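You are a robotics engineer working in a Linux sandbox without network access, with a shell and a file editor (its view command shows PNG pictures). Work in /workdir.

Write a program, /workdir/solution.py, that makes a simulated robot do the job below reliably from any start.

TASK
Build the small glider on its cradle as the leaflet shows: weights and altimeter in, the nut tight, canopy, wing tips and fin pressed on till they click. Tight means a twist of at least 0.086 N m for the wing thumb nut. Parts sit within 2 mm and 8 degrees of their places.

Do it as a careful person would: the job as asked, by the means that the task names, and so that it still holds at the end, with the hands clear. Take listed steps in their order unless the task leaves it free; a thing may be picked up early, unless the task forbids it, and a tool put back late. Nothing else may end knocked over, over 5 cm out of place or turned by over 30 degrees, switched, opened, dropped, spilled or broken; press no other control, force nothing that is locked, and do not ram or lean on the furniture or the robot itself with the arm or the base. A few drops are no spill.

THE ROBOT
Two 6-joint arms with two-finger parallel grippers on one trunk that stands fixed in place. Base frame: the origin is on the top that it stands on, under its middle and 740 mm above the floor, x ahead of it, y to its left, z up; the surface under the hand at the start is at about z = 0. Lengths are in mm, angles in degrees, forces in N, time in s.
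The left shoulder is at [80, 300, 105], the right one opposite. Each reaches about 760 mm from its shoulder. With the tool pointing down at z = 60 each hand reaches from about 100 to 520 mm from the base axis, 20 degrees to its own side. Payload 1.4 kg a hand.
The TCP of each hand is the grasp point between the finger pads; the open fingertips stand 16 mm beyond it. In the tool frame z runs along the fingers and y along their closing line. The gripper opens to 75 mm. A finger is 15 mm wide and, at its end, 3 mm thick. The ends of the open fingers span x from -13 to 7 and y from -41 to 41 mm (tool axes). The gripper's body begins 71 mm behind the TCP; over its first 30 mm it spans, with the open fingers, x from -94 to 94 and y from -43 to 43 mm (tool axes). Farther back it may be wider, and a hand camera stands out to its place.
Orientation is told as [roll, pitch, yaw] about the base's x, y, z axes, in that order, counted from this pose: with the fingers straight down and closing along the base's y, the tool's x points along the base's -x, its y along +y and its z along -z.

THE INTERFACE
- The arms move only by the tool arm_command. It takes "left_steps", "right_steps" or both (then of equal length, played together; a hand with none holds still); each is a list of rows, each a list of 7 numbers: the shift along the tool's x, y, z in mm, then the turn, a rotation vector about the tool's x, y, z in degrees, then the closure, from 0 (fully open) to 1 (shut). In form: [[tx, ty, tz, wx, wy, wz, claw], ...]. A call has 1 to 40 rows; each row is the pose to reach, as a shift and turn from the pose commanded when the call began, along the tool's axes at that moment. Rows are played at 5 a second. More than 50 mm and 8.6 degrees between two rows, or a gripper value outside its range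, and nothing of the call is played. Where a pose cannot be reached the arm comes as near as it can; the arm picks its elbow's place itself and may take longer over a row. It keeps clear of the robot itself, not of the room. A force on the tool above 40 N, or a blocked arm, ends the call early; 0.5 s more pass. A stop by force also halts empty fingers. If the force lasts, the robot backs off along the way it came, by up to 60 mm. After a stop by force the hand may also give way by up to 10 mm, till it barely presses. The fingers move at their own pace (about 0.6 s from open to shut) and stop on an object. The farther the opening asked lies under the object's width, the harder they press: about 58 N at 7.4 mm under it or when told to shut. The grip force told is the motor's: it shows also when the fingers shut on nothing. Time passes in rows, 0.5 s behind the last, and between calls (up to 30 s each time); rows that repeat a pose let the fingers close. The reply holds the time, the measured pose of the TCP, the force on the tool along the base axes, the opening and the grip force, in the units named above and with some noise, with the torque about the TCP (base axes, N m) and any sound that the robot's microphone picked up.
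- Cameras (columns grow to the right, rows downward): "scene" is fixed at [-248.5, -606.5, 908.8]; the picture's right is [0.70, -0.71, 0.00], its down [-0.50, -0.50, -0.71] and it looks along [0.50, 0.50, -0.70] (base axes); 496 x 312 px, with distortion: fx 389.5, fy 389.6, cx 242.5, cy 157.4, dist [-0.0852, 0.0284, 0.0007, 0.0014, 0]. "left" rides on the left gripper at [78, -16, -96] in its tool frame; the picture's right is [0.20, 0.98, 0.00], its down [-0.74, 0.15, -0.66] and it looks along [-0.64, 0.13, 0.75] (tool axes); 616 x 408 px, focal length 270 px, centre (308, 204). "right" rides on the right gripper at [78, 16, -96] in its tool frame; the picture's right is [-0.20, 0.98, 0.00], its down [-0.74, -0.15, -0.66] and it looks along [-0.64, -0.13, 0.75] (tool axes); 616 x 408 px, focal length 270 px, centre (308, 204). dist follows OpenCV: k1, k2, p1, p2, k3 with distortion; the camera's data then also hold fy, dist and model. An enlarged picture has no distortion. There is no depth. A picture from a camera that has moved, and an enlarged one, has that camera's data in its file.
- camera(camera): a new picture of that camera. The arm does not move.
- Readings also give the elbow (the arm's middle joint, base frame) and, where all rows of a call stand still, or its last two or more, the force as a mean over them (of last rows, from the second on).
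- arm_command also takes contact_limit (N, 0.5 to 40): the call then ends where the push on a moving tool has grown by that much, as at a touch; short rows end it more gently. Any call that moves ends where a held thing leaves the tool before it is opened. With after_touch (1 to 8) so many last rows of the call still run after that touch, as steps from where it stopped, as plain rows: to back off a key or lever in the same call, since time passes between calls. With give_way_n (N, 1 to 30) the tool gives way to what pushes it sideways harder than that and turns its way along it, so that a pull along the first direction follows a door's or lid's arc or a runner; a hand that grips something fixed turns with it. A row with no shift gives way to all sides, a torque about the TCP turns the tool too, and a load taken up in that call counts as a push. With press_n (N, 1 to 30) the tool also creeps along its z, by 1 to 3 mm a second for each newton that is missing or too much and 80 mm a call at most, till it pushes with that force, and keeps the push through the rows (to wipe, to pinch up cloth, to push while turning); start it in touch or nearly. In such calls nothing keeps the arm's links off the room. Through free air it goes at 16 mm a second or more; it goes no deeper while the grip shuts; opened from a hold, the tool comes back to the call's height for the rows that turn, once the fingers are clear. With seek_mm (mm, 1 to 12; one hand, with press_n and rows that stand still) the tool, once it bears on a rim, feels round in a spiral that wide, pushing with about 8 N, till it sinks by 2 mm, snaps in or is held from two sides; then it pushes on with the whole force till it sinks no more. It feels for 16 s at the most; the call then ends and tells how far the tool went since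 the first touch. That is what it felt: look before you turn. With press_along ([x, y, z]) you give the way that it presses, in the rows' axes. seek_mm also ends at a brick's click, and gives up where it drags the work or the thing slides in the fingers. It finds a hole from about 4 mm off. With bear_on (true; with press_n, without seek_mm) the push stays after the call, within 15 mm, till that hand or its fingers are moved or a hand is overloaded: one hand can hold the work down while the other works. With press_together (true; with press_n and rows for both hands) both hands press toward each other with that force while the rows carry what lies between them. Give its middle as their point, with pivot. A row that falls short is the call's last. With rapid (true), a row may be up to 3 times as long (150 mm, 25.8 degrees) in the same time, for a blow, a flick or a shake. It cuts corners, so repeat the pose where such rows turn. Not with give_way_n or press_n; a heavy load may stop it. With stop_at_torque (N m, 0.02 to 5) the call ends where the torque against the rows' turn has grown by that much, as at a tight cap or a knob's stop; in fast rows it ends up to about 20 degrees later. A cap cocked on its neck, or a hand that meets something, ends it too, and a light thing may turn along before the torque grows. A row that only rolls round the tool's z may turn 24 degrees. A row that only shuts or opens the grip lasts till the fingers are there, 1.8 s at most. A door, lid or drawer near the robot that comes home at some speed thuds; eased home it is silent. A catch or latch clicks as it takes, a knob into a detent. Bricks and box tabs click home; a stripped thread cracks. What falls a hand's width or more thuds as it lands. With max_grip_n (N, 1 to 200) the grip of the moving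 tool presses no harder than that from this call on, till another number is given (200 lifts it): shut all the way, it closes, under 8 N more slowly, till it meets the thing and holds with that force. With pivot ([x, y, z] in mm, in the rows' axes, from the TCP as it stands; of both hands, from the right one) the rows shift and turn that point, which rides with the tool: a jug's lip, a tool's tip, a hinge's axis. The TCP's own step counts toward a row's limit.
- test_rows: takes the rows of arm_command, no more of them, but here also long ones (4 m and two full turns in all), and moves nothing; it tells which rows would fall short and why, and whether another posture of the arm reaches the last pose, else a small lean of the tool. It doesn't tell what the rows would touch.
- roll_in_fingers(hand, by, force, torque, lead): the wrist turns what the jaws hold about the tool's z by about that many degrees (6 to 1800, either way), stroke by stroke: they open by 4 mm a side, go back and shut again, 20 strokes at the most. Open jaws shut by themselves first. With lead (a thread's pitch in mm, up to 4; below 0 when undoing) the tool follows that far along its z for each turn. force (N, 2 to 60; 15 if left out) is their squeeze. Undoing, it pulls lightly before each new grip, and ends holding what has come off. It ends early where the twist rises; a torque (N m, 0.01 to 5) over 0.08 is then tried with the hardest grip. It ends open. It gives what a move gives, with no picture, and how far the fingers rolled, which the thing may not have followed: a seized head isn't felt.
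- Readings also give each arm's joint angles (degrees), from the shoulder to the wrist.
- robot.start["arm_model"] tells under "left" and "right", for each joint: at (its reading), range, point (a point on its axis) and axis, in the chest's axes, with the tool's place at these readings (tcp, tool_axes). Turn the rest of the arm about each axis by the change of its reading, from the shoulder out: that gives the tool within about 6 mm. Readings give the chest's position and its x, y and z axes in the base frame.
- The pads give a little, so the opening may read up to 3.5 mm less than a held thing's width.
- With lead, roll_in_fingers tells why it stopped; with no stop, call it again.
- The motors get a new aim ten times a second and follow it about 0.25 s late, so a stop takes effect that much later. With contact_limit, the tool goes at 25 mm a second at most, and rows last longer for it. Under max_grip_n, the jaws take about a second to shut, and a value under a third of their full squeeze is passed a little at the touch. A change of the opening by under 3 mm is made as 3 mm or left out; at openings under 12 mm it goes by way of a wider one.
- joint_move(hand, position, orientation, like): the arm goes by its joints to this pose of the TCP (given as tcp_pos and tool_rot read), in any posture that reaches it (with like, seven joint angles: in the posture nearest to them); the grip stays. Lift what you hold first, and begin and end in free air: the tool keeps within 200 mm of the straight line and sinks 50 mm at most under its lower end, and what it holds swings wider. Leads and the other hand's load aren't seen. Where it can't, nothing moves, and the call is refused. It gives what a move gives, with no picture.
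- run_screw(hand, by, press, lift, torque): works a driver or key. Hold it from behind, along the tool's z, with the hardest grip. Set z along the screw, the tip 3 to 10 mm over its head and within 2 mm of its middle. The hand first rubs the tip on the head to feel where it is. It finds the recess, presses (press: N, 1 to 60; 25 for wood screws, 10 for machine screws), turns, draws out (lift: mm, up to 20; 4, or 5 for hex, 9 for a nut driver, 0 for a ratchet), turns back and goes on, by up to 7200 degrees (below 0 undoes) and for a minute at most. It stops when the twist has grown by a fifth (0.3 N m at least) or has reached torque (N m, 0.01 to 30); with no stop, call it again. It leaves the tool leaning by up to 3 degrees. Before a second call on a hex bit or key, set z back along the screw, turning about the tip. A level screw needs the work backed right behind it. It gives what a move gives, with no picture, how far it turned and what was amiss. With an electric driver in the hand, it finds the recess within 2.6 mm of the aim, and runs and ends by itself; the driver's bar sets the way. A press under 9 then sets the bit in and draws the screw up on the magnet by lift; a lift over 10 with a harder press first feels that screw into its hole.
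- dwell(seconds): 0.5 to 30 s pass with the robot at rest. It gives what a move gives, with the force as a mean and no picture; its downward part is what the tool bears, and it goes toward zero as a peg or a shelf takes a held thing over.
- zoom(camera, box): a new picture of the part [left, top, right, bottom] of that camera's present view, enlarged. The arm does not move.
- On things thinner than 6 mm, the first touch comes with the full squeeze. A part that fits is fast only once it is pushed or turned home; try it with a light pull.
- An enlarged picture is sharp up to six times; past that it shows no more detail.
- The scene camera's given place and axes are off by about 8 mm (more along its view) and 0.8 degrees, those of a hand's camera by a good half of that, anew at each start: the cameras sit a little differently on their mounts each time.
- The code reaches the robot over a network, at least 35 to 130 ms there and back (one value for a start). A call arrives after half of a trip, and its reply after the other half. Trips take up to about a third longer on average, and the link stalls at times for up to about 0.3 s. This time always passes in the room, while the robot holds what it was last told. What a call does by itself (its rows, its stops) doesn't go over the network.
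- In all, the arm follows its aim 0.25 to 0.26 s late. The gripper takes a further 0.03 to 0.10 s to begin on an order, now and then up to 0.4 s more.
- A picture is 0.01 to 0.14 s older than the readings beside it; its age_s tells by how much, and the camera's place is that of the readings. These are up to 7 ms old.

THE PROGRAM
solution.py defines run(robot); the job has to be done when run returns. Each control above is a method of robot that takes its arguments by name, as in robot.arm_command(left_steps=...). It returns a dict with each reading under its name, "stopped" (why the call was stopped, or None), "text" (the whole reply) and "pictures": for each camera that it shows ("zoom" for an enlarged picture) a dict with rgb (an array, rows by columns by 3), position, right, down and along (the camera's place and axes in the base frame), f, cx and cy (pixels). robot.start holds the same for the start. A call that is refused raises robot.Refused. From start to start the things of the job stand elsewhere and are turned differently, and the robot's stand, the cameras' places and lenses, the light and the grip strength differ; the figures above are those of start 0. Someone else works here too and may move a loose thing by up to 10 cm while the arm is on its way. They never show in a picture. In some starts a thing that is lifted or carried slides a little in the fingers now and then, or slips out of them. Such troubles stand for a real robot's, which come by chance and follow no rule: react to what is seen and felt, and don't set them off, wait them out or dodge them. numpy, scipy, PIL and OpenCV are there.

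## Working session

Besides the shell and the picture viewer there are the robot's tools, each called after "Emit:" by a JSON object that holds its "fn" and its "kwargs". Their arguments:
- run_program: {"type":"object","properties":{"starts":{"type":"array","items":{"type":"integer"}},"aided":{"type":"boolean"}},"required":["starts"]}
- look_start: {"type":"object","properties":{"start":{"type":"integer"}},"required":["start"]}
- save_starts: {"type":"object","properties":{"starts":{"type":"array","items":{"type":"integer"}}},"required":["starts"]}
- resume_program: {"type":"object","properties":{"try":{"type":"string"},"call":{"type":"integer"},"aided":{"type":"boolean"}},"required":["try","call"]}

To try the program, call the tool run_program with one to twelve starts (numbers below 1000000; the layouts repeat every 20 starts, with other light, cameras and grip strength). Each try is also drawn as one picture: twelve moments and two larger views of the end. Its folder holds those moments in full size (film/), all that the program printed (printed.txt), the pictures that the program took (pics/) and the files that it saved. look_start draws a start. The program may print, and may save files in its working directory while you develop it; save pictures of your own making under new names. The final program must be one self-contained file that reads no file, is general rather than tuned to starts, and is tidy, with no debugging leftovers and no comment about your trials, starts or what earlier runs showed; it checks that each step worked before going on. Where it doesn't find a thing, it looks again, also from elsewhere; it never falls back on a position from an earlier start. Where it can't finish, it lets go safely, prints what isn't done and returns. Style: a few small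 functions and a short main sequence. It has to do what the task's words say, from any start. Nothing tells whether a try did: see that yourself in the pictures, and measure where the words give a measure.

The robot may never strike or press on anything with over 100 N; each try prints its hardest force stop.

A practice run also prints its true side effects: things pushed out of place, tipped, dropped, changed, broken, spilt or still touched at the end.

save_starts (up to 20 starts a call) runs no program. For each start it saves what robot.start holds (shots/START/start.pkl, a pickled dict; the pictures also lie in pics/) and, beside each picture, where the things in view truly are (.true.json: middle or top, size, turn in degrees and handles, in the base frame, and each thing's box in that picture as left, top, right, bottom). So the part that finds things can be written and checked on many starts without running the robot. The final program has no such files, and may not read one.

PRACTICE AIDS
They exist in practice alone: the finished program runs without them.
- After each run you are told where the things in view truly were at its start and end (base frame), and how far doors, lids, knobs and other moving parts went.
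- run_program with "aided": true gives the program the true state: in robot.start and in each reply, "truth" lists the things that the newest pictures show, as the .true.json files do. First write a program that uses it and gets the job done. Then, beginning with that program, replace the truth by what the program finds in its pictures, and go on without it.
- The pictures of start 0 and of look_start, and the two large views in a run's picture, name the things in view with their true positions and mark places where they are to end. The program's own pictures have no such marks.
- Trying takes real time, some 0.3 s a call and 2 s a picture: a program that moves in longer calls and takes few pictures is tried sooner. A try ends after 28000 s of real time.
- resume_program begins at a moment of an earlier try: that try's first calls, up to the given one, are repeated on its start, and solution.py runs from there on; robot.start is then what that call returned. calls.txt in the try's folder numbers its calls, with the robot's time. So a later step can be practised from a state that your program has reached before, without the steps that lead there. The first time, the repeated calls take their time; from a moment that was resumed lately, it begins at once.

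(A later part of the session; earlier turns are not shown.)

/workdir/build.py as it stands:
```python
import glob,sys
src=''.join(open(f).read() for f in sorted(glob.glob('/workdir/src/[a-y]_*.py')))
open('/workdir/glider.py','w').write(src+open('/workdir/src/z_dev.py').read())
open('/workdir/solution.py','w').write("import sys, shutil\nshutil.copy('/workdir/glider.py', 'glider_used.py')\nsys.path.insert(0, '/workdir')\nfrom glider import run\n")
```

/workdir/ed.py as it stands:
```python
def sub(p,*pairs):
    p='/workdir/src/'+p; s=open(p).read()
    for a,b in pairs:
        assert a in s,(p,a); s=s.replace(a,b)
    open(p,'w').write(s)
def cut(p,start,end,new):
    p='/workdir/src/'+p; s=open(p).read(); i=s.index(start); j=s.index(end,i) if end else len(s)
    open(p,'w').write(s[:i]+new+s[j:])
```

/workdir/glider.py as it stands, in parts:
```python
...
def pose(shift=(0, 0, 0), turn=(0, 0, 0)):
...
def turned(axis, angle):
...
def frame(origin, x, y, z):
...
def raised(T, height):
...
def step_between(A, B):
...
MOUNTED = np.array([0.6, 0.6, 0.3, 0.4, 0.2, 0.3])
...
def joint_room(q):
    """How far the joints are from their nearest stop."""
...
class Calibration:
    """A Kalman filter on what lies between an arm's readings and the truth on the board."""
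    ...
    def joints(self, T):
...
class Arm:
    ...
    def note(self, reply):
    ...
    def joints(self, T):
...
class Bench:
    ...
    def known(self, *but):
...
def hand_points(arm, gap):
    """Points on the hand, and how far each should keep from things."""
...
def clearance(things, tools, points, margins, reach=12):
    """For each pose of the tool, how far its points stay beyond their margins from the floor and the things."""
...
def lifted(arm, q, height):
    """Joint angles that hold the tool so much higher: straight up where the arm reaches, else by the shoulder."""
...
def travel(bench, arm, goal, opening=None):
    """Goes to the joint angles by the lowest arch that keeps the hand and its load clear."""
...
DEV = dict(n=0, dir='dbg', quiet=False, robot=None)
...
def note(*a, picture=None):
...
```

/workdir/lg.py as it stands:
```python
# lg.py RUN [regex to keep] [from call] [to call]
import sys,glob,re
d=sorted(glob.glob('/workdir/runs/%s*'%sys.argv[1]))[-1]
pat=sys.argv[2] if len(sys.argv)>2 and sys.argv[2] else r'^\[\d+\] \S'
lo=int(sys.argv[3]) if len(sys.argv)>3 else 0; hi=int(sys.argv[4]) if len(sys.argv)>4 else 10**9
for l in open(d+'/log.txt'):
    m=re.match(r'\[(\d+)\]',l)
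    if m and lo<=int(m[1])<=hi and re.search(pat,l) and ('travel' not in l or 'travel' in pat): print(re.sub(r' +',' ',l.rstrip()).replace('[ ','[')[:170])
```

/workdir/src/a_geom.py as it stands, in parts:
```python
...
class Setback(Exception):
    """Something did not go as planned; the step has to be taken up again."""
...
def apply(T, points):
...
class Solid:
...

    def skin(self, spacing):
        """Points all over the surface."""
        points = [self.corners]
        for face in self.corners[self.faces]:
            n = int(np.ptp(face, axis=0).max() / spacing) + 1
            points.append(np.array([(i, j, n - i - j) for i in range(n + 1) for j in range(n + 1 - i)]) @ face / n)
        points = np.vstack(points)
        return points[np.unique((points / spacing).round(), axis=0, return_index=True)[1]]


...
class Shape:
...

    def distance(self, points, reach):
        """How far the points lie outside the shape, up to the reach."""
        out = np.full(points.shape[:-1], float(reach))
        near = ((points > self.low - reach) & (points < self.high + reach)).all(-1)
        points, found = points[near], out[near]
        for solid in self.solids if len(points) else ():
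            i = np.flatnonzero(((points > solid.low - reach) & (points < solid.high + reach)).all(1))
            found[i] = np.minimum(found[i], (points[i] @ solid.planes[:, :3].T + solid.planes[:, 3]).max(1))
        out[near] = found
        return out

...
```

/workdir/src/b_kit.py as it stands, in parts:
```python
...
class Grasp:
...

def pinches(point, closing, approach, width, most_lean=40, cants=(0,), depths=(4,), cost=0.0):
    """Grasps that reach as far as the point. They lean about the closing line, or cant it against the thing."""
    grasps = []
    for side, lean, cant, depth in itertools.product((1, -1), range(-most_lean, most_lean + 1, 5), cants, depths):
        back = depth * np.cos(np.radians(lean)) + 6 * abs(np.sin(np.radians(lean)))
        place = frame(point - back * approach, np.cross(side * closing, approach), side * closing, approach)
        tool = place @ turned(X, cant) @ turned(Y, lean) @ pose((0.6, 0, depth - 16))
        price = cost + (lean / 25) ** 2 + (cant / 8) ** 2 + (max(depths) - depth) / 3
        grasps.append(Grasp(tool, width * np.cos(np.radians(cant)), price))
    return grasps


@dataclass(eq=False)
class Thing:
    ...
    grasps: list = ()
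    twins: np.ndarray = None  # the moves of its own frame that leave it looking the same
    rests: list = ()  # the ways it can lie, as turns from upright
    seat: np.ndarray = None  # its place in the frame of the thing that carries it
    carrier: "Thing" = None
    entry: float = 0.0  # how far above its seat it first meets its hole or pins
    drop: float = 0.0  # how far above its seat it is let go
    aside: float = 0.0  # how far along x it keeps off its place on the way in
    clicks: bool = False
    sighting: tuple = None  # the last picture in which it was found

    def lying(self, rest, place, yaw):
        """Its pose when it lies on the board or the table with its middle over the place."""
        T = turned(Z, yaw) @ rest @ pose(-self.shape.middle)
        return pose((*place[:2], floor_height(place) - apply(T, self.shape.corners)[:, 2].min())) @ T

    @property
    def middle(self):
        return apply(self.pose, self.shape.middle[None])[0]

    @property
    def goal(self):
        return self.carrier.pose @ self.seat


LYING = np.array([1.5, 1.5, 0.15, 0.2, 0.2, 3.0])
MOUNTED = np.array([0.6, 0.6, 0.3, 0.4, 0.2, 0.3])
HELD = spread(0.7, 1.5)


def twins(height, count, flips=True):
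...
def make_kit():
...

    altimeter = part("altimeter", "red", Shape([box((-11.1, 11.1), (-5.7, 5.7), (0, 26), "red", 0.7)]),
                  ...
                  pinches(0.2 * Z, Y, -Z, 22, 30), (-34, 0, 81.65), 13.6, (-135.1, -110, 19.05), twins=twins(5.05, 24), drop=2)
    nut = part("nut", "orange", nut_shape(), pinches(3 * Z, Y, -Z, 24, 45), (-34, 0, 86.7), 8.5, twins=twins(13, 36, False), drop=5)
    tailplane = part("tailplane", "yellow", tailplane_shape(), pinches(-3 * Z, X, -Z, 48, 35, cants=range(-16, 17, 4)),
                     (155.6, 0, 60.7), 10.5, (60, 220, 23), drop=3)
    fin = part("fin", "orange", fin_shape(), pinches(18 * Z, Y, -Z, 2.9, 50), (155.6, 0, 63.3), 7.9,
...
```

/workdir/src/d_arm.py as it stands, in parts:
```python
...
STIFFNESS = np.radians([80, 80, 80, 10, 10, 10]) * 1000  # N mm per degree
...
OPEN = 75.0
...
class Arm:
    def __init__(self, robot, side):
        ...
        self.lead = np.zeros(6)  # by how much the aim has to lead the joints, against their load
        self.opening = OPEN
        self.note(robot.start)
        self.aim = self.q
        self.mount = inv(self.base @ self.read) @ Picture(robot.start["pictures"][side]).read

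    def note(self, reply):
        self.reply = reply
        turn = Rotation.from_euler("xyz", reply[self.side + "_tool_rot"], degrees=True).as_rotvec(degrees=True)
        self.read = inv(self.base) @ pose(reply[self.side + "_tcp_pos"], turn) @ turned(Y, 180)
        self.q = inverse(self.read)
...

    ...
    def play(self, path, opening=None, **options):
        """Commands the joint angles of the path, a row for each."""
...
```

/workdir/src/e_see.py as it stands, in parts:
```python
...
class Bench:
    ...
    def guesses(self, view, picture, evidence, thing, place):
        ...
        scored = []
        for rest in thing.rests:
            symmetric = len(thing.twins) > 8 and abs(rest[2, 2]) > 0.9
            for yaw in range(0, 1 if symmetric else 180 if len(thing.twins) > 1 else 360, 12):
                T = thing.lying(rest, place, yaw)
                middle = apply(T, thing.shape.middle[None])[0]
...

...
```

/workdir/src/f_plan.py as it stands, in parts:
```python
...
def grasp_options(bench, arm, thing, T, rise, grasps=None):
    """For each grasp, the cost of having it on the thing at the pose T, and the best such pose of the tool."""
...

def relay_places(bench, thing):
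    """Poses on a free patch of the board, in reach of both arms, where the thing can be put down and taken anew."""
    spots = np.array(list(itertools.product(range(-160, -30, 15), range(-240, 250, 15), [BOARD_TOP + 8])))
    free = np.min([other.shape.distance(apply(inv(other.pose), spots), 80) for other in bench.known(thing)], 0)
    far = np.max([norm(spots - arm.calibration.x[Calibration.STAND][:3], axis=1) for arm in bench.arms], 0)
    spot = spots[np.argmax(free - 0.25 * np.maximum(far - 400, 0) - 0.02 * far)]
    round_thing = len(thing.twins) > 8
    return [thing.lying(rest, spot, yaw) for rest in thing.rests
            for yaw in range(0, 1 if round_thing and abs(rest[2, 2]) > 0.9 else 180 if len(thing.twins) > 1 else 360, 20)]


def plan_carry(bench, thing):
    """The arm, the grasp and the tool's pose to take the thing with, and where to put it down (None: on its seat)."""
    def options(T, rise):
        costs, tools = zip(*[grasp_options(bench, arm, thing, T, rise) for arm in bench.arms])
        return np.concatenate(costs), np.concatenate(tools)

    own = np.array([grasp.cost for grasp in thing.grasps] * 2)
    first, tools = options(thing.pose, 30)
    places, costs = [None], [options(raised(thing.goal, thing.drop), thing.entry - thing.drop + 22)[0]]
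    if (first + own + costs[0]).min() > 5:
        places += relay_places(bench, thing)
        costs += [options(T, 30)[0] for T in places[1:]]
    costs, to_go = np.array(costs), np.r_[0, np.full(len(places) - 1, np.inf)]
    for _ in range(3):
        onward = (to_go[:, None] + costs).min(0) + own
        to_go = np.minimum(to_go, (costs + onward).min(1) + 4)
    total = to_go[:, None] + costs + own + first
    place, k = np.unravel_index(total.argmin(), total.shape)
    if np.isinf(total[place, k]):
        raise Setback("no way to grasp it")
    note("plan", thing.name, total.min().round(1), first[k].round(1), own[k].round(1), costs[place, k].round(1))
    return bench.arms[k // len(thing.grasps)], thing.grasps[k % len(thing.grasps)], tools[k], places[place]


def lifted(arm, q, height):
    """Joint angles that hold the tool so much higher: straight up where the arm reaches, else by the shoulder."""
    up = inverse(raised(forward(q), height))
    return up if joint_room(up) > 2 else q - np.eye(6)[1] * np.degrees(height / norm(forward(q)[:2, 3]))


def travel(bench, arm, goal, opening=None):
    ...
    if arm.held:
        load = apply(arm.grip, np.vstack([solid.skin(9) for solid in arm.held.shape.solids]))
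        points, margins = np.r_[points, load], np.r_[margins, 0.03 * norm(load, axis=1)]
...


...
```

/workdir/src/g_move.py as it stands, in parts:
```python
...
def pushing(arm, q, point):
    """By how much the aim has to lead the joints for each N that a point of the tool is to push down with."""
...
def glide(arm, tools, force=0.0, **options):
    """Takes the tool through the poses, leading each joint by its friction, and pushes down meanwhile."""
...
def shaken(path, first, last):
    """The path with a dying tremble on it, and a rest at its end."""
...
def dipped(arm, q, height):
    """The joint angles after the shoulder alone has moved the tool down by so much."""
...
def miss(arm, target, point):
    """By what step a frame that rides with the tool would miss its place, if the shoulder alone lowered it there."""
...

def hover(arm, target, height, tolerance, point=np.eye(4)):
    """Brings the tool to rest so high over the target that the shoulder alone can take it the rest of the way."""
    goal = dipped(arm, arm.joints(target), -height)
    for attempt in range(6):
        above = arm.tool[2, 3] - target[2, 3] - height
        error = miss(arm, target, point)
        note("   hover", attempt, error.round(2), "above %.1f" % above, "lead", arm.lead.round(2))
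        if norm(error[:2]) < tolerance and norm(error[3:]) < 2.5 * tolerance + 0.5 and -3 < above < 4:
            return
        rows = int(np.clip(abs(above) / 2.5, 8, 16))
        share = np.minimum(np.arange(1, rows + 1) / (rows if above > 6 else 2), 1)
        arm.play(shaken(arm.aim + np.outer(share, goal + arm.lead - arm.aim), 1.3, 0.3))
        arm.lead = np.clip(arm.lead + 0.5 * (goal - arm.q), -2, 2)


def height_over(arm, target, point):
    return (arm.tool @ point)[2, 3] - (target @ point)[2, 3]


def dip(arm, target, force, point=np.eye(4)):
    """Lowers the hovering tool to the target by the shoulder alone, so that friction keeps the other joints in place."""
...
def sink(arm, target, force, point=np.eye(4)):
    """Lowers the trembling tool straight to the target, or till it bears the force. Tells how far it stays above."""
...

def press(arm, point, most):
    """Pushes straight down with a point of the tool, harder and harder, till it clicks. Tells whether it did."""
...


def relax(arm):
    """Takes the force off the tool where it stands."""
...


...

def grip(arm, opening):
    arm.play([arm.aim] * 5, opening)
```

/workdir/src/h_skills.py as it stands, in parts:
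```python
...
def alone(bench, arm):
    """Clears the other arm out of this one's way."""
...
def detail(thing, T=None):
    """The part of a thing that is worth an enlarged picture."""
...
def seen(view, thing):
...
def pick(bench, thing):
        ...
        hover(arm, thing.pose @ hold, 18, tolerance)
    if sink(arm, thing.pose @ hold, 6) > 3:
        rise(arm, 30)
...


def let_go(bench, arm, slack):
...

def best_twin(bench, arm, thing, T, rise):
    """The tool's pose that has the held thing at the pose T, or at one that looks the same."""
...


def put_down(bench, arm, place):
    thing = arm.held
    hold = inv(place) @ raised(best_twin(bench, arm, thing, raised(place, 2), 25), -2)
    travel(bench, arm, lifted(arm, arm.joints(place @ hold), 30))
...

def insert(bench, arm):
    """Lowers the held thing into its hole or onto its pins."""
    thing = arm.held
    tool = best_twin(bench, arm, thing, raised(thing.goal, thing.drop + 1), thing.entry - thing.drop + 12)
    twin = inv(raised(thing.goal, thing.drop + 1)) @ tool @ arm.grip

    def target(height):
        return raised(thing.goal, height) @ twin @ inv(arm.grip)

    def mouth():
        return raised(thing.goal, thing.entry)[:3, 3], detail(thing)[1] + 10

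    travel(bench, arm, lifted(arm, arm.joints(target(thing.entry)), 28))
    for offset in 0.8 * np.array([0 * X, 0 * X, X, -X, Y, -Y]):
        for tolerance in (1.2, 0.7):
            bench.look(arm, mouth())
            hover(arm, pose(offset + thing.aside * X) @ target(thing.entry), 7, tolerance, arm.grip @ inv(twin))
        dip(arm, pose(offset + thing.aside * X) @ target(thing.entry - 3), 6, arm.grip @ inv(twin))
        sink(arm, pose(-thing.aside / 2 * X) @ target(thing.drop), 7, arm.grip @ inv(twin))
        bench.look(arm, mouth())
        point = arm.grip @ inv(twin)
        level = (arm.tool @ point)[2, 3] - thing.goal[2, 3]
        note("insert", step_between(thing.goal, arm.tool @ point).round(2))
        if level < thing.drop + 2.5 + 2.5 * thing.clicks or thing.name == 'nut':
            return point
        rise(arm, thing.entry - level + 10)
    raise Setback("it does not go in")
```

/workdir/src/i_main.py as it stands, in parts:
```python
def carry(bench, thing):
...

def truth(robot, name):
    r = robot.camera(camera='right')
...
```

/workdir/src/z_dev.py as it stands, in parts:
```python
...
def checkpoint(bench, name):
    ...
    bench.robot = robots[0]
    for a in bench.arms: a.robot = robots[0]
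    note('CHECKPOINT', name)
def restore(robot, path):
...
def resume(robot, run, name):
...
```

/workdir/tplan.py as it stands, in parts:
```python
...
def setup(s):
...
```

```bash
cd /workdir; python lg.py 028 'turned|REPLY'
```

```text
[465] turned 50.0 [47.0] 22.9 38.7 [-1.8 -1.3 4.2] [0.01, 0.18, 0.06] [-0.25 0.61] [-0.4 0.7 -1.6 0.1 0.5 0.3]
[467] turned 55.0 [43.0] 22.9 38.5 [-2. -2.3 4.3] [-0.01, 0.17, 0.05] [-0.31 0.66] [-0.3 0.7 -1.7 0.1 0.3 0.4]
[469] turned 60.0 [38.0] 22.9 38.6 [-1.8 -2.4 1.4] [0.0, 0.09, 0.06] [-0.34 0.84] [-0.3 0.6 -1.6 0. 0.3 0.6]
[471] turned 65.0 [33.0] 22.9 38.7 [-2.9 -1.5 2.2] [-0.08, 0.14, 0.09] [-0.39 0.99] [-0.3 0.7 -1.7 0. 0.3 0.8]
[473] turned 70.0 [27.0] 22.9 38.7 [-2.8 -2.5 1.8] [0.05, -0.13, 0.06] [-0.3 0.59] [-0.2 0.7 -1.5 0. 0.4 0.3]
[475] turned 75.0 [23.0] 22.9 38.5 [-0.8 0.7 4.6] [-0.06, -0.09, 0.1] [-0.34 0.75] [0.1 0.9 -1.4 -0.1 0.4 0.5]
[477] turned 80.0 [18.0] 22.9 38.8 [-0.3 -0.7 2.1] [0.09, -0.03, 0.13] [-0.45 0.65] [0.1 1.1 -1.3 -0.3 0.3 0.5]
[479] turned 85.0 [13.0] 22.9 38.7 [-1.8 -1.3 2. ] [-0.15, 0.02, 0.11] [-0.47 1.03] [0. 1. -1.6 -0.1 0.2 0.9]
[481] turned 90.0 [9.0] 22.9 39.0 [-1.4 -1. 4.2] [-0.01, 0.27, 0.07] [-0.53 1.27] [0.3 0.8 -1.6 -0.1 -0. 1.2]
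[483] turned 95.0 [4.0] 22.9 38.3 [-2.9 -3.4 2.3] [0.11, -0.15, 0.07] [-0.5 1.21] [0.4 0.9 -1.7 -0.3 0.2 1.1]
[485] turned 100.0 [-1.0] 22.9 38.9 [-2.6 -2.8 2.2] [0.14, -0.05, 0.14] [-0.56 1.44] [0.5 0.8 -1.6 -0.3 0.1 1.4]
[487] turned 105.0 [-6.0] 22.9 38.7 [0.2 0.8 2.9] [-0.08, -0.05, 0.17] [-0.53 1.57] [0.6 0.9 -1.5 -0.3 0.2 1.5]
[489] turned 110.0 [-10.0] 22.9 38.3 [-0.7 -0.5 3. ] [-0.07, 0.1, 0.23] [-0.59 1.71] [0.4 0.7 -1.4 -0.2 0. 1.7]
[491] turned 115.0 [-15.0] 22.9 39.3 [2.5 1.4 5.4] [-0.09, 0.07, 0.24] [-0.6 1.91] [0.5 0.7 -1.2 -0.2 0. 1.9]
[493] turned 120.0 [-20.0] 22.9 38.6 [1.4 3.3 7.1] [-0.12, 0.04, 0.23] [-0.62 2.28] [0.5 0.5 -1.1 -0.1 -0.1 2.3]
[495] turned 125.0 [-25.0] 22.9 38.4 [-0.3 -0.3 3.4] [0.01, -0.09, 0.23] [-0.6 2.2] [0.6 0.5 -1.4 -0. -0.1 2.2]
[497] turned 130.0 [-28.0] 22.7 38.7 [1.3 0.1 3.2] [0.04, 0.02, 0.33] [-0.74 2.36] [0.8 0.5 -1.4 -0.2 -0.4 2.5]
[499] turned 135.0 [-28.0] 22.7 37.6 [3. 2.3 5.7] [-0.04, 0.05, 0.26] [-0.69 2. ] [1.2 0.5 -1.2 0. -0.8 2.1]
[501] turned 140.0 [-29.0] 22.4 36.1 [1.8 0.9 3.8] [-0.02, -0.03, 0.21] [-0.54 1.55] [1.8 0.7 -1.4 0. -0.6 1.5]
[503] turned 145.0 [-29.0] 22.2 35.7 [1. 1.1 4.6] [0.0, -0.06, 0.26] [-0.62 2.37] [1.8 0.7 -1.4 -0.1 -0.5 2.4]
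[505] turned 150.0 [-32.0] 22.2 35.7 [1.7 0.6 5.6] [0.02, -0.01, 0.31] [-0.74 2.65] [1.8 0.4 -1.4 -0.1 -0.8 2.8]
[507] turned 155.0 [-36.0] 22.4 36.0 [4.6 2.9 6.3] [-0.23, 0.12, 0.35] [-0.67 2.7 ] [1.8 0.2 -1.3 -0.1 -0.8 2.8]
[509] turned 160.0 [-40.0] 22.4 35.7 [4.7 2.7 5.8] [-0.21, 0.05, 0.41] [-0.65 2.72] [1.8 0.2 -1.3 -0.1 -0.7 2.8]
[511] turned 165.0 [-45.0] 22.4 36.4 [1.6 0.8 4.6] [0.06, -0.04, 0.42] [-0.68 2.88] [1.8 -0. -1.4 -0.3 -0.7 3. ]
[513] turned 170.0 [-49.0] 22.6 36.7 [1.6 0.8 4.4] [-0.02, -0.08, 0.39] [-0.72 3.23] [1.6 -0.2 -1.6 -0.3 -0.9 3.4]
[515] turned 175.0 [-51.0] 22.6 38.1 [-1.2 -0.1 1.7] [-0.05, -0.13, 0.49] [-0.74 3.11] [1.2 -0.1 -1.6 -0.2 -1. 3.2]
[517] turned 180.0 [-52.0] 22.7 38.6 [1.5 2. 3.9] [0.03, -0.08, 0.37] [-0.58 3.04] [1.1 -0.5 -1.8 -0.3 -0.6 3. ]
[519] turned 185.0 [-52.0] 22.7 39.6 [1.6 1.4 4.4] [-0.05, -0.06, 0.3] [-0.68 2.52] [0.1 -0.4 -1.8 -0.3 -0.8 2.6]
[521] turned 190.0 [-52.0] 22.7 37.1 [1.6 1. 4.6] [-0.04, -0.04, 0.25] [-0.59 2. ] [0.4 -0.6 -1.9 -0.5 -0.6 2. ]
[523] turned 195.0 [-52.0] 22.4 36.4 [1.8 1.6 5.3] [-0.08, -0.04, 0.21] [-0.57 2.09] [0.2 -0.6 -2. -0.4 -0.7 2.1]
[525] turned 200.0 [-53.0] 22.2 35.5 [1.2 0.3 3.6] [0.05, -0.07, 0.31] [-0.49 2.64] [0.5 -0.8 -2. -0.7 -0.4 2.6]
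```

```bash
cd /workdir; cat tplan.py; cat > t.py <<'E'
from glider import *
import glider
exec(open('tplan.py').read().split('for st')[0]) if False else None
E
```

```text
from glider import *
import json,sys,time
def setup(s):
    st=pickle.load(open(f'shots/{s}/start.pkl','rb'))
    class R: start=st
    b=Bench(R); th={}
    for c in ['scene','left','right']:
        for t in json.load(open(f'shots/{s}/pics/000_{c}.true.json'))['things']: th[(t['name'],tuple(t['centre']))]=t
    th=list(th.values()); F=np.array([t for t in th if 'fusel' in t['name']][0]['centre'])*[1,1,0]
    for a in b.arms: a.calibration=Calibration(np.r_[a.base[:3,3]-F,0,0,0],spread(1,1))
    W=[t for t in th if 'weight' in t['name']]
    for p in b.parts:
        if p.pose is None:
            t=(W.pop() if W else None) if 'weight' in p.name else ([t for t in th if p.name in t['name']] or [None])[0]
            if t: p.pose=p.lying(p.rests[1 if t['tilt'] else 0],np.array(t['centre'])-F,t['yaw']+90)
    return b,F
if __name__=='__main__':
  DEV['quiet']=True
  for s in map(int,sys.argv[1:]):
    b,F=setup(s); out=[]; t0=time.time()
    for p in b.parts:
        txt=''
        for leg in range(4 if p.pose is not None else 0):
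            try: arm,g,T,place=plan_carry(b,p)
            except Setback as e: txt+='FAIL'; break
            txt+='%s%d'%(arm.side[0],round(np.degrees(np.arccos(abs(g.tool[2,2])))))
            if place is None: break
            p.pose=place; txt+='>'
        p.pose=p.goal; out.append(p.name[:4]+':'+txt)
    print(s,F[:2],' '.join(out),'%.0fs'%(time.time()-t0),flush=True)
```

```bash
cd /workdir; cat > t.py <<'E'
from tplan import *
DEV['quiet']=True
for s in (0,13,1,5,10):
    b,F=setup(s); tp=b.parts[9]
    for p in b.parts[:9]: p.pose=p.goal
    print(s,F)
    leans=np.arange(-60,61,10)
    for name,T in (('pick',tp.pose),('seat',raised(tp.goal,3))):
      for arm in b.arms:
        for side in (1,-1):
            tools=np.array([T@frame(-3*Z,np.cross(side*X,-Z),side*X,-Z)@turned(Y,l*side)@pose((0,0,-16)) for l in leans])
            room=np.minimum(joint_room(arm.joints(tools)),joint_room(arm.joints(raised(tools,25))))
            cl=clearance(b.known(tp),tools,*hand_points(arm,56))
            print('  ',name,arm.side[0],'%2d'%side,' '.join('%4d/%-3d'%(r,c) if r>-5 else '   .    ' for r,c in zip(room,cl)))
E
python t.py
```

```text
0 [363. -50.   0.]
   pick l  1   26/-30   32/-1    32/7     30/8     27/8     23/9     19/10    13/9      7/8      0/4      .        .        .    
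   pick l -1   28/-36   35/-15   32/-1    27/4     23/8     19/9     14/10     9/9      4/8     -2/8      .        .        .    
   pick r  1    .        .        .        .        .        .        .        .        .        .        .        .        .    
   pick r -1    .        .        .        .        .        .        .        .        .        .       19/7     42/-1    48/-30
   seat l  1   36/-19   19/-10    .        .        .        .        .        .        .        .        .        .        .    
   seat l -1    .       -3/-52   -1/-45   -1/-36    .        .        .        .        .        .        .        .        .    
   seat r  1    .        .        .        .        .        .        .        .        8/0     11/0     12/0     12/-2    10/-4 
   seat r -1    .        .        .        .        .        .        .        .        .        .       17/0     28/0     30/0  
13 [ 363. -100.    0.]
   pick l  1   28/-30   39/-1    38/7     34/8     28/8     22/9     15/10     7/9     -1/8      .        .        .        .    
   pick l -1   27/-36   25/-15   22/-1    18/4     15/8     11/9      7/10     2/9     -2/8      .        .        .        .    
   pick r  1    .        .        .        .        .        .        .        .        .        .        .        .        .    
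   pick r -1    .        .        .        .        .        .        .        .        .       16/8     40/7     52/-2    44/-30
   seat l  1   28/-20    .        .        .        .        .        .        .        .        .        .        .        .    
   seat l -1    .        .        .        .        .        .        .        .        .        .        .        .        .    
   seat r  1    .        .        .        .        .        .        .        0/1      9/0     16/0     20/0     21/-2    22/-4 
   seat r -1    .        .        .        .        .        .        .        .        .        6/0     15/0     22/0     28/0  
1 [ 413. -100.    0.]
   pick l  1   28/-30   36/-1    32/7     27/8     21/8     14/9      6/10    -4/9      .        .        .        .        .    
   pick l -1   27/-36   25/-15   22/-1    19/4     16/8     13/9      9/10     5/9     -3/8      .        .        .        .    
   pick r  1    .        .        .        .        .        .        .        .        .        .        .        .        .    
   pick r -1    .        .        .        .        .        .        .        .        .        .       11/7     36/-3    42/-31
   seat l  1    .        .        .        .        .        .        .        .        .        .        .        .        .    
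   seat l -1    .        .        .        .        .        .        .        .        .        .        .        .        .    
   seat r  1    .        .        .        .        .        .        .        .        .        .        4/0     13/-2    19/-4 
   seat r -1    .        .        .        .        .        .        .        .        .        .        .        .        8/0  
5 [413.   0.   0.]
   pick l  1   12/-30   18/-1    20/7     20/8     19/8     17/9     14/10    11/9      6/8      0/4      .        .        .    
   pick l -1   14/-36   19/-15   21/-1    22/4     21/8     20/9     17/10    13/9      9/8      2/8      .        .        .    
   pick r  1    .        .        .        .        .        .        .        .        .        .        .        .        .    
   pick r -1    .        .        .        .        .        .        .        .        .        .        .        .       19/-30
   seat l  1    8/-20    .        .        .        .        .        .        .        .        .        .        .        .    
   seat l -1    2/-44    5/-52    .        .        .        .        .        .        .        .        .        .        .    
   seat r  1    .        .        .        .        .        .        .        .        .        .        .        6/-2     2/-4 
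   seat r -1    .        .        .        .        .        .        .        .        .        .        .        .        8/0  
10 [ 413. -150.    0.]
   pick l  1   30/-30   40/-2    36/7     28/8     19/8      9/9      .        .        .        .        .        .        .    
   pick l -1   14/-36   14/-15   14/-1    12/4     10/8      7/9      3/10     0/9      .        .        .        .        .    
   pick r  1    .        .        .        .        .        .        .        .        .        .        .        .        .    
   pick r -1    .        .        .        .        .        .        .        .        .        5/8     32/7     47/-2    39/-30
   seat l  1    .        .        .        .        .        .        .        .        .        .        .        .        .    
   seat l -1    .        .        .        .        .        .        .        .        .        .        .        .        .    
   seat r  1    .        .        .        .        .        .        .        .        .        .        .        1/-2     3/-4 
   seat r -1    .        .        .        .        .        .        .        .        .        .        .        .        .    
```

```bash
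cd /workdir; cat > e.py <<'E'
from ed import *
# kit
cut('b_kit.py','def pinches','@dataclass(eq=False)','''def pinches(point, closing, width, most_lean=40, depths=(4,), cost=0.0, approach=-Z):
    """Grasps that reach as far as the point, leaning about the closing line."""
    grasps = []
    for side, lean, depth in itertools.product((1, -1), range(-most_lean, most_lean + 1, 5), depths):
        back = depth * np.cos(np.radians(lean)) + 6 * abs(np.sin(np.radians(lean)))
        place = frame(point - back * approach, np.cross(side * closing, approach), side * closing, approach)
        price = cost + (lean / 25) ** 2 + (max(depths) - depth) / 3
        grasps.append(Grasp(place @ turned(Y, lean) @ pose((0.6, 0, depth - 16)), width, price))
    return grasps


''')
import re
p='/workdir/src/b_kit.py'; s=open(p).read(); s=re.sub(r'(pinches\([^,]+, [XY]), -Z,',r'\1,',s); open(p,'w').write(s)
sub('b_kit.py',("pinches(-3 * Z, X, 48, 35, cants=range(-16, 17, 4))","pinches(0.3 * Z, X, 48, 45, depths=(1,))"),
 ("(60, 220, 23), drop=3)","(60, 220, 23), drop=1.5, deeper=2, tilts=(0, 3, 6, 9))"),
 ("    clicks: bool = False\n","    deeper: float = 0.0  # how much lower than planned the fingers try to get\n    tilts: tuple = (0,)  # how far its rear edge may be raised on the way in, for the arm to reach\n    clicks: bool = False\n"),
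 ("pinches(1.2 * Z, X, 56, 25)","pinches(2 * Z, X, 56, 25)"),
 ("twins=twins(13, 36, False), drop=5)","twins=twins(13, 36, False), drop=4)"),
 ('''        return self.carrier.pose @ self.seat
''','''        return self.carrier.pose @ self.seat

    def tilted(self, angle):
        """Its pose over the seat, tilted about its front edge."""
        front = pose(self.shape.low[0] * X)
        return self.goal @ front @ turned(Y, -angle) @ inv(front)
'''))
# planner
cut('f_plan.py','def relay_places','def lifted','''def relay_places(bench, thing):
    """Poses on free patches of the board, in reach of both arms, where the thing can be put down and taken anew."""
    spots = np.array(list(itertools.product(range(-170, 100, 15), range(-240, 250, 15), [0])))
    far = np.max([norm(spots - arm.calibration.x[Calibration.STAND][:3], axis=1) for arm in bench.arms], 0)
    overhead = np.min([t.shape.distance(apply(inv(t.pose), spots + 70 * Z), 70) for t in bench.known(thing)], 0)
    merit = overhead - 0.25 * np.maximum(far - 400, 0) - 0.02 * far
    spots, merit = spots[np.argsort(-merit)[:90]], -np.sort(-merit)[:90]
    places = []
    for rest in thing.rests:
        for yaw in thing.yaws(rest, 20):
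            tries = pose(spots) @ thing.lying(rest, np.zeros(3), yaw)
            skin = apply(tries, thing.shape.skin(16))
            free = np.min([t.shape.distance(apply(inv(t.pose), skin), 35).min(1) for t in bench.known(thing)], 0)
            places.append(tries[np.argmax(np.where(free > 8, merit + 2 * free, -999))])
    return places


def plan_carry(bench, thing, places=()):
    """The arm, the grasp and the tool's pose to take the thing with, and where to put it down (None: on its seat)."""
    def options(T, rise):
        costs, tools = zip(*[grasp_options(bench, arm, thing, T, rise) for arm in bench.arms])
        return np.concatenate(costs), np.concatenate(tools)

    own = np.array([grasp.cost for grasp in thing.grasps] * 2)
    first, tools = options(thing.pose, 30)
    rise = thing.entry - thing.drop + 18
    seating = np.min([options(raised(thing.tilted(tilt), thing.drop), rise)[0] + tilt / 4 for tilt in thing.tilts], 0)
    direct = not places and (first + own + seating).min() < 6
    places = [None, *(() if direct else places or relay_places(bench, thing))], places
    places, must_rest = places
    costs = np.array([seating] + [options(T, 30)[0] for T in places[1:]])
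    to_go = np.r_[0, np.full(len(places) - 1, np.inf)]
    for _ in range(3):
        onward = (to_go[:, None] + costs).min(0) + own
        to_go = np.minimum(to_go, (costs + onward).min(1) + 4)
    total = to_go[:, None] + costs + own + first
    total[0] += np.inf if must_rest else 0
    place, k = np.unravel_index(total.argmin(), total.shape)
    if np.isinf(total[place, k]):
        raise Setback("no way to grasp it")
    note("plan", thing.name, total.min().round(1), first[k].round(1), own[k].round(1), costs[place, k].round(1), seating.min().round(1))
    return bench.arms[k // len(thing.grasps)], thing.grasps[k % len(thing.grasps)], tools[k], places[place]


''')
sub('f_plan.py',("np.vstack([solid.skin(9) for solid in arm.held.shape.solids])","arm.held.shape.skin(9)"))
sub('a_geom.py',("    def distance(self, points, reach):","    def skin(self, spacing):\n        return np.vstack([solid.skin(spacing) for solid in self.solids])\n\n    def distance(self, points, reach):"))
sub('b_kit.py',("    @property\n    def middle",'''    def yaws(self, rest, step):
        """The turns about the vertical that tell its ways of lying apart."""
        round_thing = len(self.twins) > 8 and abs(rest[2, 2]) > 0.9
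        return range(0, 1 if round_thing else 180 if len(self.twins) > 1 else 360, step)

    @property
    def middle'''))
sub('e_see.py',("""            symmetric = len(thing.twins) > 8 and abs(rest[2, 2]) > 0.9
            for yaw in range(0, 1 if symmetric else 180 if len(thing.twins) > 1 else 360, 12):
""","""            for yaw in thing.yaws(rest, 12):
"""))
E
python e.py; python build.py; sed -i 's/        if place is None: break/        if place is None: break/' tplan.py; time python tplan.py 0 1 5 10 13 2
```

```text
0 [363. -50.] fron:l5 rear:r0 alti:l10 cano:r0 wing:r10 wash:r10 nut:r10 gree:l5 red :r0 tail:r40 fin:r30 2s
1 [ 413. -100.] fron: rear: alti:l35 cano:r20 wing:r10 wash:r10 nut:r10 gree:l10 red :r0 tail:r45 fin:r30 1s
5 [413.   0.] fron:l5 rear: alti:l10 cano:l0>l10 wing:r20 wash:l15 nut:FAIL gree:l0 red :r0 tail:l20>r30 fin:r45 3s
10 [ 413. -150.] fron:r0 rear:r0 alti:r20 cano:l25 wing:r0 wash:r5 nut: gree:l15 red :r0 tail:r35 fin:r30 2s
13 [ 363. -100.] fron: rear: alti: cano:l10 wing:r5 wash:r5 nut:FAIL gree:l5 red :r0 tail:r30 fin:r25 1s
2 [ 413. -100.] fron:l45 rear:r0 alti:l15 cano:l0>r0 wing:r10 wash:r10 nut:r15 gree:l10 red :r0 tail:r45 fin:r30 3s
real	0m13.456s
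user	0m14.470s
sys	0m0.273s
```

```bash
cd /workdir; cat > e.py <<'E'
from ed import *
sub('d_arm.py',("        self.opening = OPEN\n","        self.opening = OPEN\n        self.heard = \"\"\n"),
 ("        self.reply = reply\n","        self.reply = reply\n        self.heard += reply.get(\"heard\") or \"\"\n"))
cut('g_move.py','def hover','def height_over','''def hover(arm, target, height, tolerance, point=np.eye(4)):
    """Brings the tool to rest so high over the target that the shoulder alone can take it the rest of the way.

    Tells whether it was there already.
    """
    goal = dipped(arm, arm.joints(target), -height)
    for attempt in range(6):
        above = arm.tool[2, 3] - target[2, 3] - height
        error = miss(arm, target, point)
        note("   hover", attempt, error.round(2), "above %.1f" % above, "lead", arm.lead.round(2))
        if norm(error[:2]) < tolerance and norm(error[3:]) < 2.5 * tolerance + 0.5 and -3 < above < 4:
            return attempt == 0
        rows = int(np.clip(abs(above) / 2.5, 8, 16))
        share = np.minimum(np.arange(1, rows + 1) / (rows if above > 6 else 2), 1)
        arm.play(shaken(arm.aim + np.outer(share, goal + arm.lead - arm.aim), 1.3, 0.3))
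        arm.lead = np.clip(arm.lead + 0.4 * (goal - arm.q), -2, 2)
    return False


''')
cut('g_move.py','def press','def relax','''def clicked(arm):
    return "snap" in arm.heard or "click" in arm.heard


def press(arm, point, most):
    """Pushes straight down with a point of the tool, harder and harder, till it clicks."""
    start, give = arm.q + arm.lead, pushing(arm, arm.q, point)
    for force in range(6, most + 1, 3):
        if clicked(arm):
            break
        end = start + force * give
        arm.play([*np.linspace(arm.aim, end, 4)[1:], end])
        note("   press", force, arm.force, apply(arm.tool, point[None])[0].round(2))


''')
sub('g_move.py',("def grip(arm, opening):\n    arm.play([arm.aim] * 5, opening)","def grip(arm, opening, force=200):\n    arm.play([arm.aim] * (5 if force == 200 else 6), opening, max_grip_n=force)"))
sub('h_skills.py',("sink(arm, thing.pose @ hold, 6) > 3:","sink(arm, raised(thing.pose @ hold, -thing.deeper), 6) > 3 + thing.deeper:"))
cut('h_skills.py','def best_twin','def put_down','''def best_twin(bench, arm, T, rise):
    """The cost of having the held thing at the pose T or one that looks the same, and the tool's pose for it."""
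    cost, tools = grasp_options(bench, arm, arm.held, T, rise, [Grasp(inv(arm.grip), arm.width, 0)])
    return cost[0], tools[0]


''')
sub('h_skills.py',("raised(best_twin(bench, arm, thing, raised(place, 2), 25), -2)","raised(best_twin(bench, arm, raised(place, 3), 25)[1], -3)"))
cut('h_skills.py','def insert',None,'''def insert(bench, arm):
    """Lowers the held thing into its hole or onto its pins. Returns the point of the tool that has to reach the seat."""
    thing, spare = arm.held, arm.held.drop + 2
    options = [(*best_twin(bench, arm, raised(thing.tilted(tilt), spare), thing.entry - spare + 12), tilt) for tilt in thing.tilts]
    cost, tool, _ = min(options, key=lambda option: option[0] + option[2] / 4)
    note("seat", [(round(o[0], 1), o[2]) for o in options])
    if np.isinf(cost):
        raise Setback("it cannot be placed as it is held")
    twin = inv(raised(thing.goal, spare)) @ tool @ arm.grip

    def target(shift, height):
        return pose(shift + height * Z) @ thing.goal @ twin @ inv(arm.grip)

    def look():
        bench.look(arm, (raised(thing.goal, thing.entry)[:3, 3], detail(thing)[1] + 10))
        return arm.grip @ inv(twin)

    travel(bench, arm, lifted(arm, arm.joints(target(0, thing.entry)), 28))
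    for offset in 0.8 * np.array([0 * X, 0 * X, X, -X, Y, -Y]):
        shift = offset + thing.aside * X
        for tolerance in (1.0, 0.6, 0.7, 0.8):
            point = look()
            if hover(arm, target(shift, thing.entry), 7, tolerance, point):
                break
        arm.heard = ""
        dip(arm, target(shift, thing.entry - 3), 6, point)
        sink(arm, target(-thing.aside / 2 * X, thing.drop), 7, point)
        point = look()
        level = (arm.tool @ point)[2, 3] - thing.goal[2, 3]
        note("insert", step_between(thing.goal, arm.tool @ point).round(2))
        if level < thing.drop + 2.5 + 2.5 * thing.clicks:
            return point[:3, 3]
        rise(arm, thing.entry - level + 10)
    raise Setback("it does not go in")


def best_stroke(bench, nut):
    """The arm that can turn the nut farthest in one go, and the tool's poses on that way in the nut's frame."""
    yaws, options = np.arange(360, -360, -7.5), []
    for arm, lean in itertools.product(bench.arms, range(-30, 31, 5)):
        tools = turned(Z, yaws) @ pose(5 * Z, 180 * Y) @ turned(Y, lean) @ pose((0.6, 0, -16))
        usable = arm.room(nut.goal @ tools) > 6
        usable &= clearance(bench.known(nut), nut.goal @ tools, *hand_points(arm, 40)) > 1
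        ends = np.flatnonzero(~np.r_[False, usable, False])
        k = np.diff(ends).argmax()
        options.append((np.diff(ends)[k] - (lean / 10) ** 2, arm, tools[ends[k]:ends[k + 1] - 1]))
    return max(options, key=lambda option: option[0])[1:]


def twist(arm):
    """The torque against tightening in N m, friction included: the mean of the reading and of the last joint's lag."""
    return (arm.reply[arm.side + "_moment"][2] + (arm.aim - arm.q)[5] * STIFFNESS[5] / 1000) / 2


def tighten(bench, nut):
    """Screws the nut down stroke by stroke, in short steps once it is near its seat, till it resists firmly."""
    arm, stroke = best_stroke(bench, nut)
    note('stroke', arm.side, len(stroke), arm.joints(nut.goal @ stroke[[0, -1]]).round(0))
    axis, idle = pose(nut.goal[:3, 3] * [1, 1, 0]), [0.075]
    alone(bench, arm)
    travel(bench, arm, lifted(arm, arm.joints(raised(axis, nut.pose[2, 3]) @ stroke[0]), 25), 40)
    bench.look(arm)
    hover(arm, raised(axis, nut.pose[2, 3]) @ stroke[0], 12, 2)
    for _ in range(int(4000 / 7.5 / len(stroke))):
        if not seen(bench.look(arm, detail(nut)), nut):
            raise Setback("it has left the bolt")
        level = nut.pose[2, 3] - nut.goal[2, 3]
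        note('level', level, step_between(nut.goal, nut.pose), step_between(axis, nut.goal))
        hover(arm, raised(axis, nut.pose[2, 3]) @ stroke[0], 0, 1.6)
        grip(arm, 0, 35)
        tools = raised(axis, (arm.tool @ inv(stroke[0]))[2, 3]) @ stroke
        for piece in np.array_split(tools[1:], 1 if level > 2.2 else (len(tools) - 1) // 3):
            glide(arm, piece, 5)
            tight = twist(arm) > np.median(idle) + 0.14
            note('turned', round(twist(arm), 3), arm.gap, arm.force, arm.reply[arm.side + '_moment'], (arm.aim - arm.q).round(2), step_between(piece[-1], arm.tool).round(1))
            if tight:
                break
            idle.append(twist(arm))
        glide(arm, piece[[-1, -1]])
        grip(arm, 40)
        if tight and level < 2.5:
            return rise(arm, 30)
        glide(arm, raised(axis, nut.pose[2, 3] + 1) @ stroke[::-1])
    raise Setback("it does not get tight")
''')
cut('i_main.py','def truth',None,'''def mount(bench, thing):
    arm = next((a for a in bench.arms if a.held), None) or carry(bench, thing)
    point = insert(bench, arm)
    checkpoint(bench, 'in%d' % bench.parts.index(thing))
    if thing.clicks:
        press(arm, point, 33)
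    relax(arm)
    let_go(bench, arm, np.array([0.5, 0.5, 1, 1, 1, 2]))
    thing.pose = raised(thing.goal, 4.5 * (thing.name == "nut"))
    bench.look(arm, detail(thing))
    note('seated', step_between(thing.goal, thing.pose))
    thing.slack = MOUNTED
    checkpoint(bench, 'done%d' % bench.parts.index(thing))


def run(robot):
    bench = resume(robot, '027', 'stroke8')
    tighten(bench, bench.parts[6])
    checkpoint(bench, 'tight')
    for thing in bench.parts[7:]:
        mount(bench, thing)
''')
sub('z_dev.py',("        a.robot = robot\n        if","        a.robot = robot; a.heard = ''\n        if"))
E
python e.py; python build.py
```

```text
(no output)
```

Emit:
{"fn": "resume_program", "kwargs": {"try": "runs/027_start0", "call": 459}}

```text
start 0: the program crashed; ended at 1170 s after 279 calls; force stops 0; side effects: rig tailplane is still touched; picture: runs/029_start0/film.png
truly, at the start (base frame, mm): brass nose weight middle [149.0, -9.0, 13.0], turned 120.0 degrees; brass nose weight middle [352.0, 239.0, 22.0], turned 31.0 degrees; altimeter middle [297.0, 216.0, 22.0], turned 158.0 degrees; yellow wing middle [443.0, -315.0, 29.0], turned -90.0 degrees; black wing washer middle [228.0, -160.0, 22.0], turned -90.0 degrees; tailplane middle [423.0, 170.0, 25.0], turned -90.0 degrees; teal canopy middle [225.0, 24.0, 20.0], turned 65.0 degrees; wing thumb nut middle [347.0, -355.0, 16.0], turned 64.0 degrees; green wing tip middle [298.0, 322.0, 38.0], turned -90.0 degrees; red wing tip middle [298.0, -437.0, 38.0], turned -90.0 degrees; orange fin middle [231.0, -320.0, 53.0], turned -90.0 degrees; small glider leaflet middle [589.0, 265.0, 142.0], turned -90.0 degrees; white fuselage middle [363.0, -50.0, 65.0], turned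 -90.0 degrees; glider rigging board middle [423.0, -20.0, 37.0], turned -90.0 degrees; orange t-shirt middle [522.0, -640.0, 35.0], its own corners (two of the hem, then the upper outer ends) [[441.0, -635.0, 2.0], [517.0, -617.0, 1.0], [538.0, -738.0, 1.0], [461.0, -567.0, 3.0]], the middle of its top edge [614.0, -693.0, 2.0], 17% lying open; red terry cloth middle [277.0, -647.0, 20.0], its own corners [[267.0, -621.0, 3.0], [381.0, -622.0, 3.0], [390.0, -650.0, 3.0], [195.0, -580.0, 3.0]], 26% lying open
truly, at the end (base frame, mm): yellow wing middle [323.0, -50.0, 80.0], turned -89.0 degrees; black wing washer middle [329.0, -50.0, 84.0], turned -149.0 degrees; tailplane middle [520.0, -53.0, 80.0], turned -91.0 degrees; teal canopy middle [250.0, -50.0, 63.0], turned -90.0 degrees; wing thumb nut middle [329.0, -50.0, 93.0], turned -17.0 degrees; green wing tip middle [320.0, 160.0, 97.0], turned -89.0 degrees; red wing tip middle [327.0, -260.0, 97.0], turned -89.0 degrees; orange fin middle [231.0, -320.0, 53.0], turned -90.0 degrees; glider rigging board middle [423.0, -20.0, 37.0], turned -90.0 degrees; white fuselage middle [363.0, -50.0, 65.0], turned -90.0 degrees; small glider leaflet middle [589.0, 265.0, 142.0], turned -90.0 degrees
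real 624 s, cpu 16 s
Traceback (most recent call last):
  File "/workdir/glider.py", line 1495, in run
    try: _run(DEV['robot'])
         ~~~~^^^^^^^^^^^^^^
  File "/workdir/glider.py", line 1449, in run
    mount(bench, thing)
    ~~~~~^^^^^^^^^^^^^^
  File "/workdir/glider.py", line 1431, in mount
    point = insert(bench, arm)
  File "/workdir/glider.py", line 1368, in insert
    raise Setback("it does not go in")
glider.Setback: it does not go in
```

```bash
cd /workdir; python lg.py 029 '^\[\d+\] (\S|   press)'
```

```text
[459] stroke right 32 [[50. 16. 90. 71. 88. -108.]
[464] level 1.082305067411582 [0.09 -0.12 1.08 -0.63 -0.22 6.33] [0.1 -0.07 86.59 0.19 0.16 0.18]
[468] turned 0.068 22.9 [0. -0.5 5. ] [0.17, -0.05, 0.05] [-0.32 1.95 0.22 -0.04 -1.03 0.49] [-0.9 0.9 -0.9 0.3 0.5 0.1]
[469] turned 0.052 22.9 [-2.5 -3.5 3. ] [0.14, -0.08, 0.06] [-0.29 1.99 -0.03 -0.31 -1.21 0.25] [-0.3 -0. -1.3 0.1 0.2 -0.2]
[470] turned 0.093 22.9 [-2.6 -3.6 3.3] [0.05, -0.21, 0.07] [-0.41 1.79 0.14 -0.85 -1.06 0.66] [-0.1 0.1 -1.4 -0.2 0.2 0.3]
[471] turned 0.184 22.9 [-1.7 -1.7 2.6] [-0.11, 0.0, 0.15] [-0.53 1.84 0.07 -0.96 -0.79 1.25] [0.1 0.2 -1.3 -0.2 0.1 1. ]
[472] turned 0.28 22.9 [2.1 1.6 4.9] [-0.04, 0.0, 0.21] [-0.57 0.58 1.2 -1.54 -0.2 2. ] [0.1 0.1 -0.8 -0.1 0.1 1.8]
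[475] CHECKPOINT tight
[475] plan green wing tip 0.3 0.0 0.0 0.2 0.2
[489] gap 55.2 56
[492] CHECKPOINT held7_0
[492] seat [(np.float64(0.2), 0)]
[507] insert [-0.06 -0.33 1.39 -0.21 -0.02 -0.15]
[507] CHECKPOINT in7
[508] press 6 [0.5 -0.1 7.4] [-42.14 168.18 79.47]
[509] press 9 [1.4 -0.6 9.5] [-42.34 167.98 79.27]
[510] press 12 [0.5 -0.7 12.5] [-42.86 167.58 78.66]
[511] REPLY arm_command {'heard': 'snap'} ['heard: snap']
[511] press 15 [-1.5 0.6 15.5] [-42.55 168. 77.66]
[516] seated [-0.13 -0.34 0.2 0.04 -0.37 -0.17]
[516] CHECKPOINT done7
[516] plan red wing tip 0.2 0.0 0.0 0.2 0.2
[527] gap 55.2 56
[530] CHECKPOINT held8_0
[530] seat [(np.float64(0.1), 0)]
[557] insert [-0.07 0.13 1.25 -0.44 -0.65 0.28]
[557] CHECKPOINT in8
[558] press 6 [-2. 0.1 5.2] [-36.14 -168.75 79.4 ]
[559] press 9 [-1.5 -1. 8.4] [-36.23 -168.69 79.11]
[560] press 12 [-1.9 -0.4 10.2] [-36.55 -168.73 78.64]
[561] REPLY arm_command {'heard': 'snap'} ['heard: snap']
[561] press 15 [-1.6 -0.1 11.7] [-36.6 -169.3 77.48]
[566] seated [-0.13 0.48 0.97 0.5 -1.67 0.05]
[566] CHECKPOINT done8
[566] plan tailplane 3.7 0.5 2.6 0.6 0.5
[586] gap 47.4 48
[589] CHECKPOINT held9_0
[589] seat [(np.float64(9.5), 0), (np.float64(9.5), 3), (np.float64(inf), 6), (np.float64(inf), 9)]
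[607] insert [0.53 0.42 12.67 0.93 0.04 -0.71]
[622] insert [1.07 -1.66 7.61 1.08 -0.26 -0.1 ]
[658] insert [1.11 1.43 12.58 1.2 0.2 -0.47]
[694] insert [0.41 -4.27 9.96 0.42 0.03 -0.5 ]
[719] insert [1.31 -0.12 7.27 0.65 -0.33 0.38]
[737] insert [1.1 -1.07 11.68 0.98 0.1 -0.33]
```

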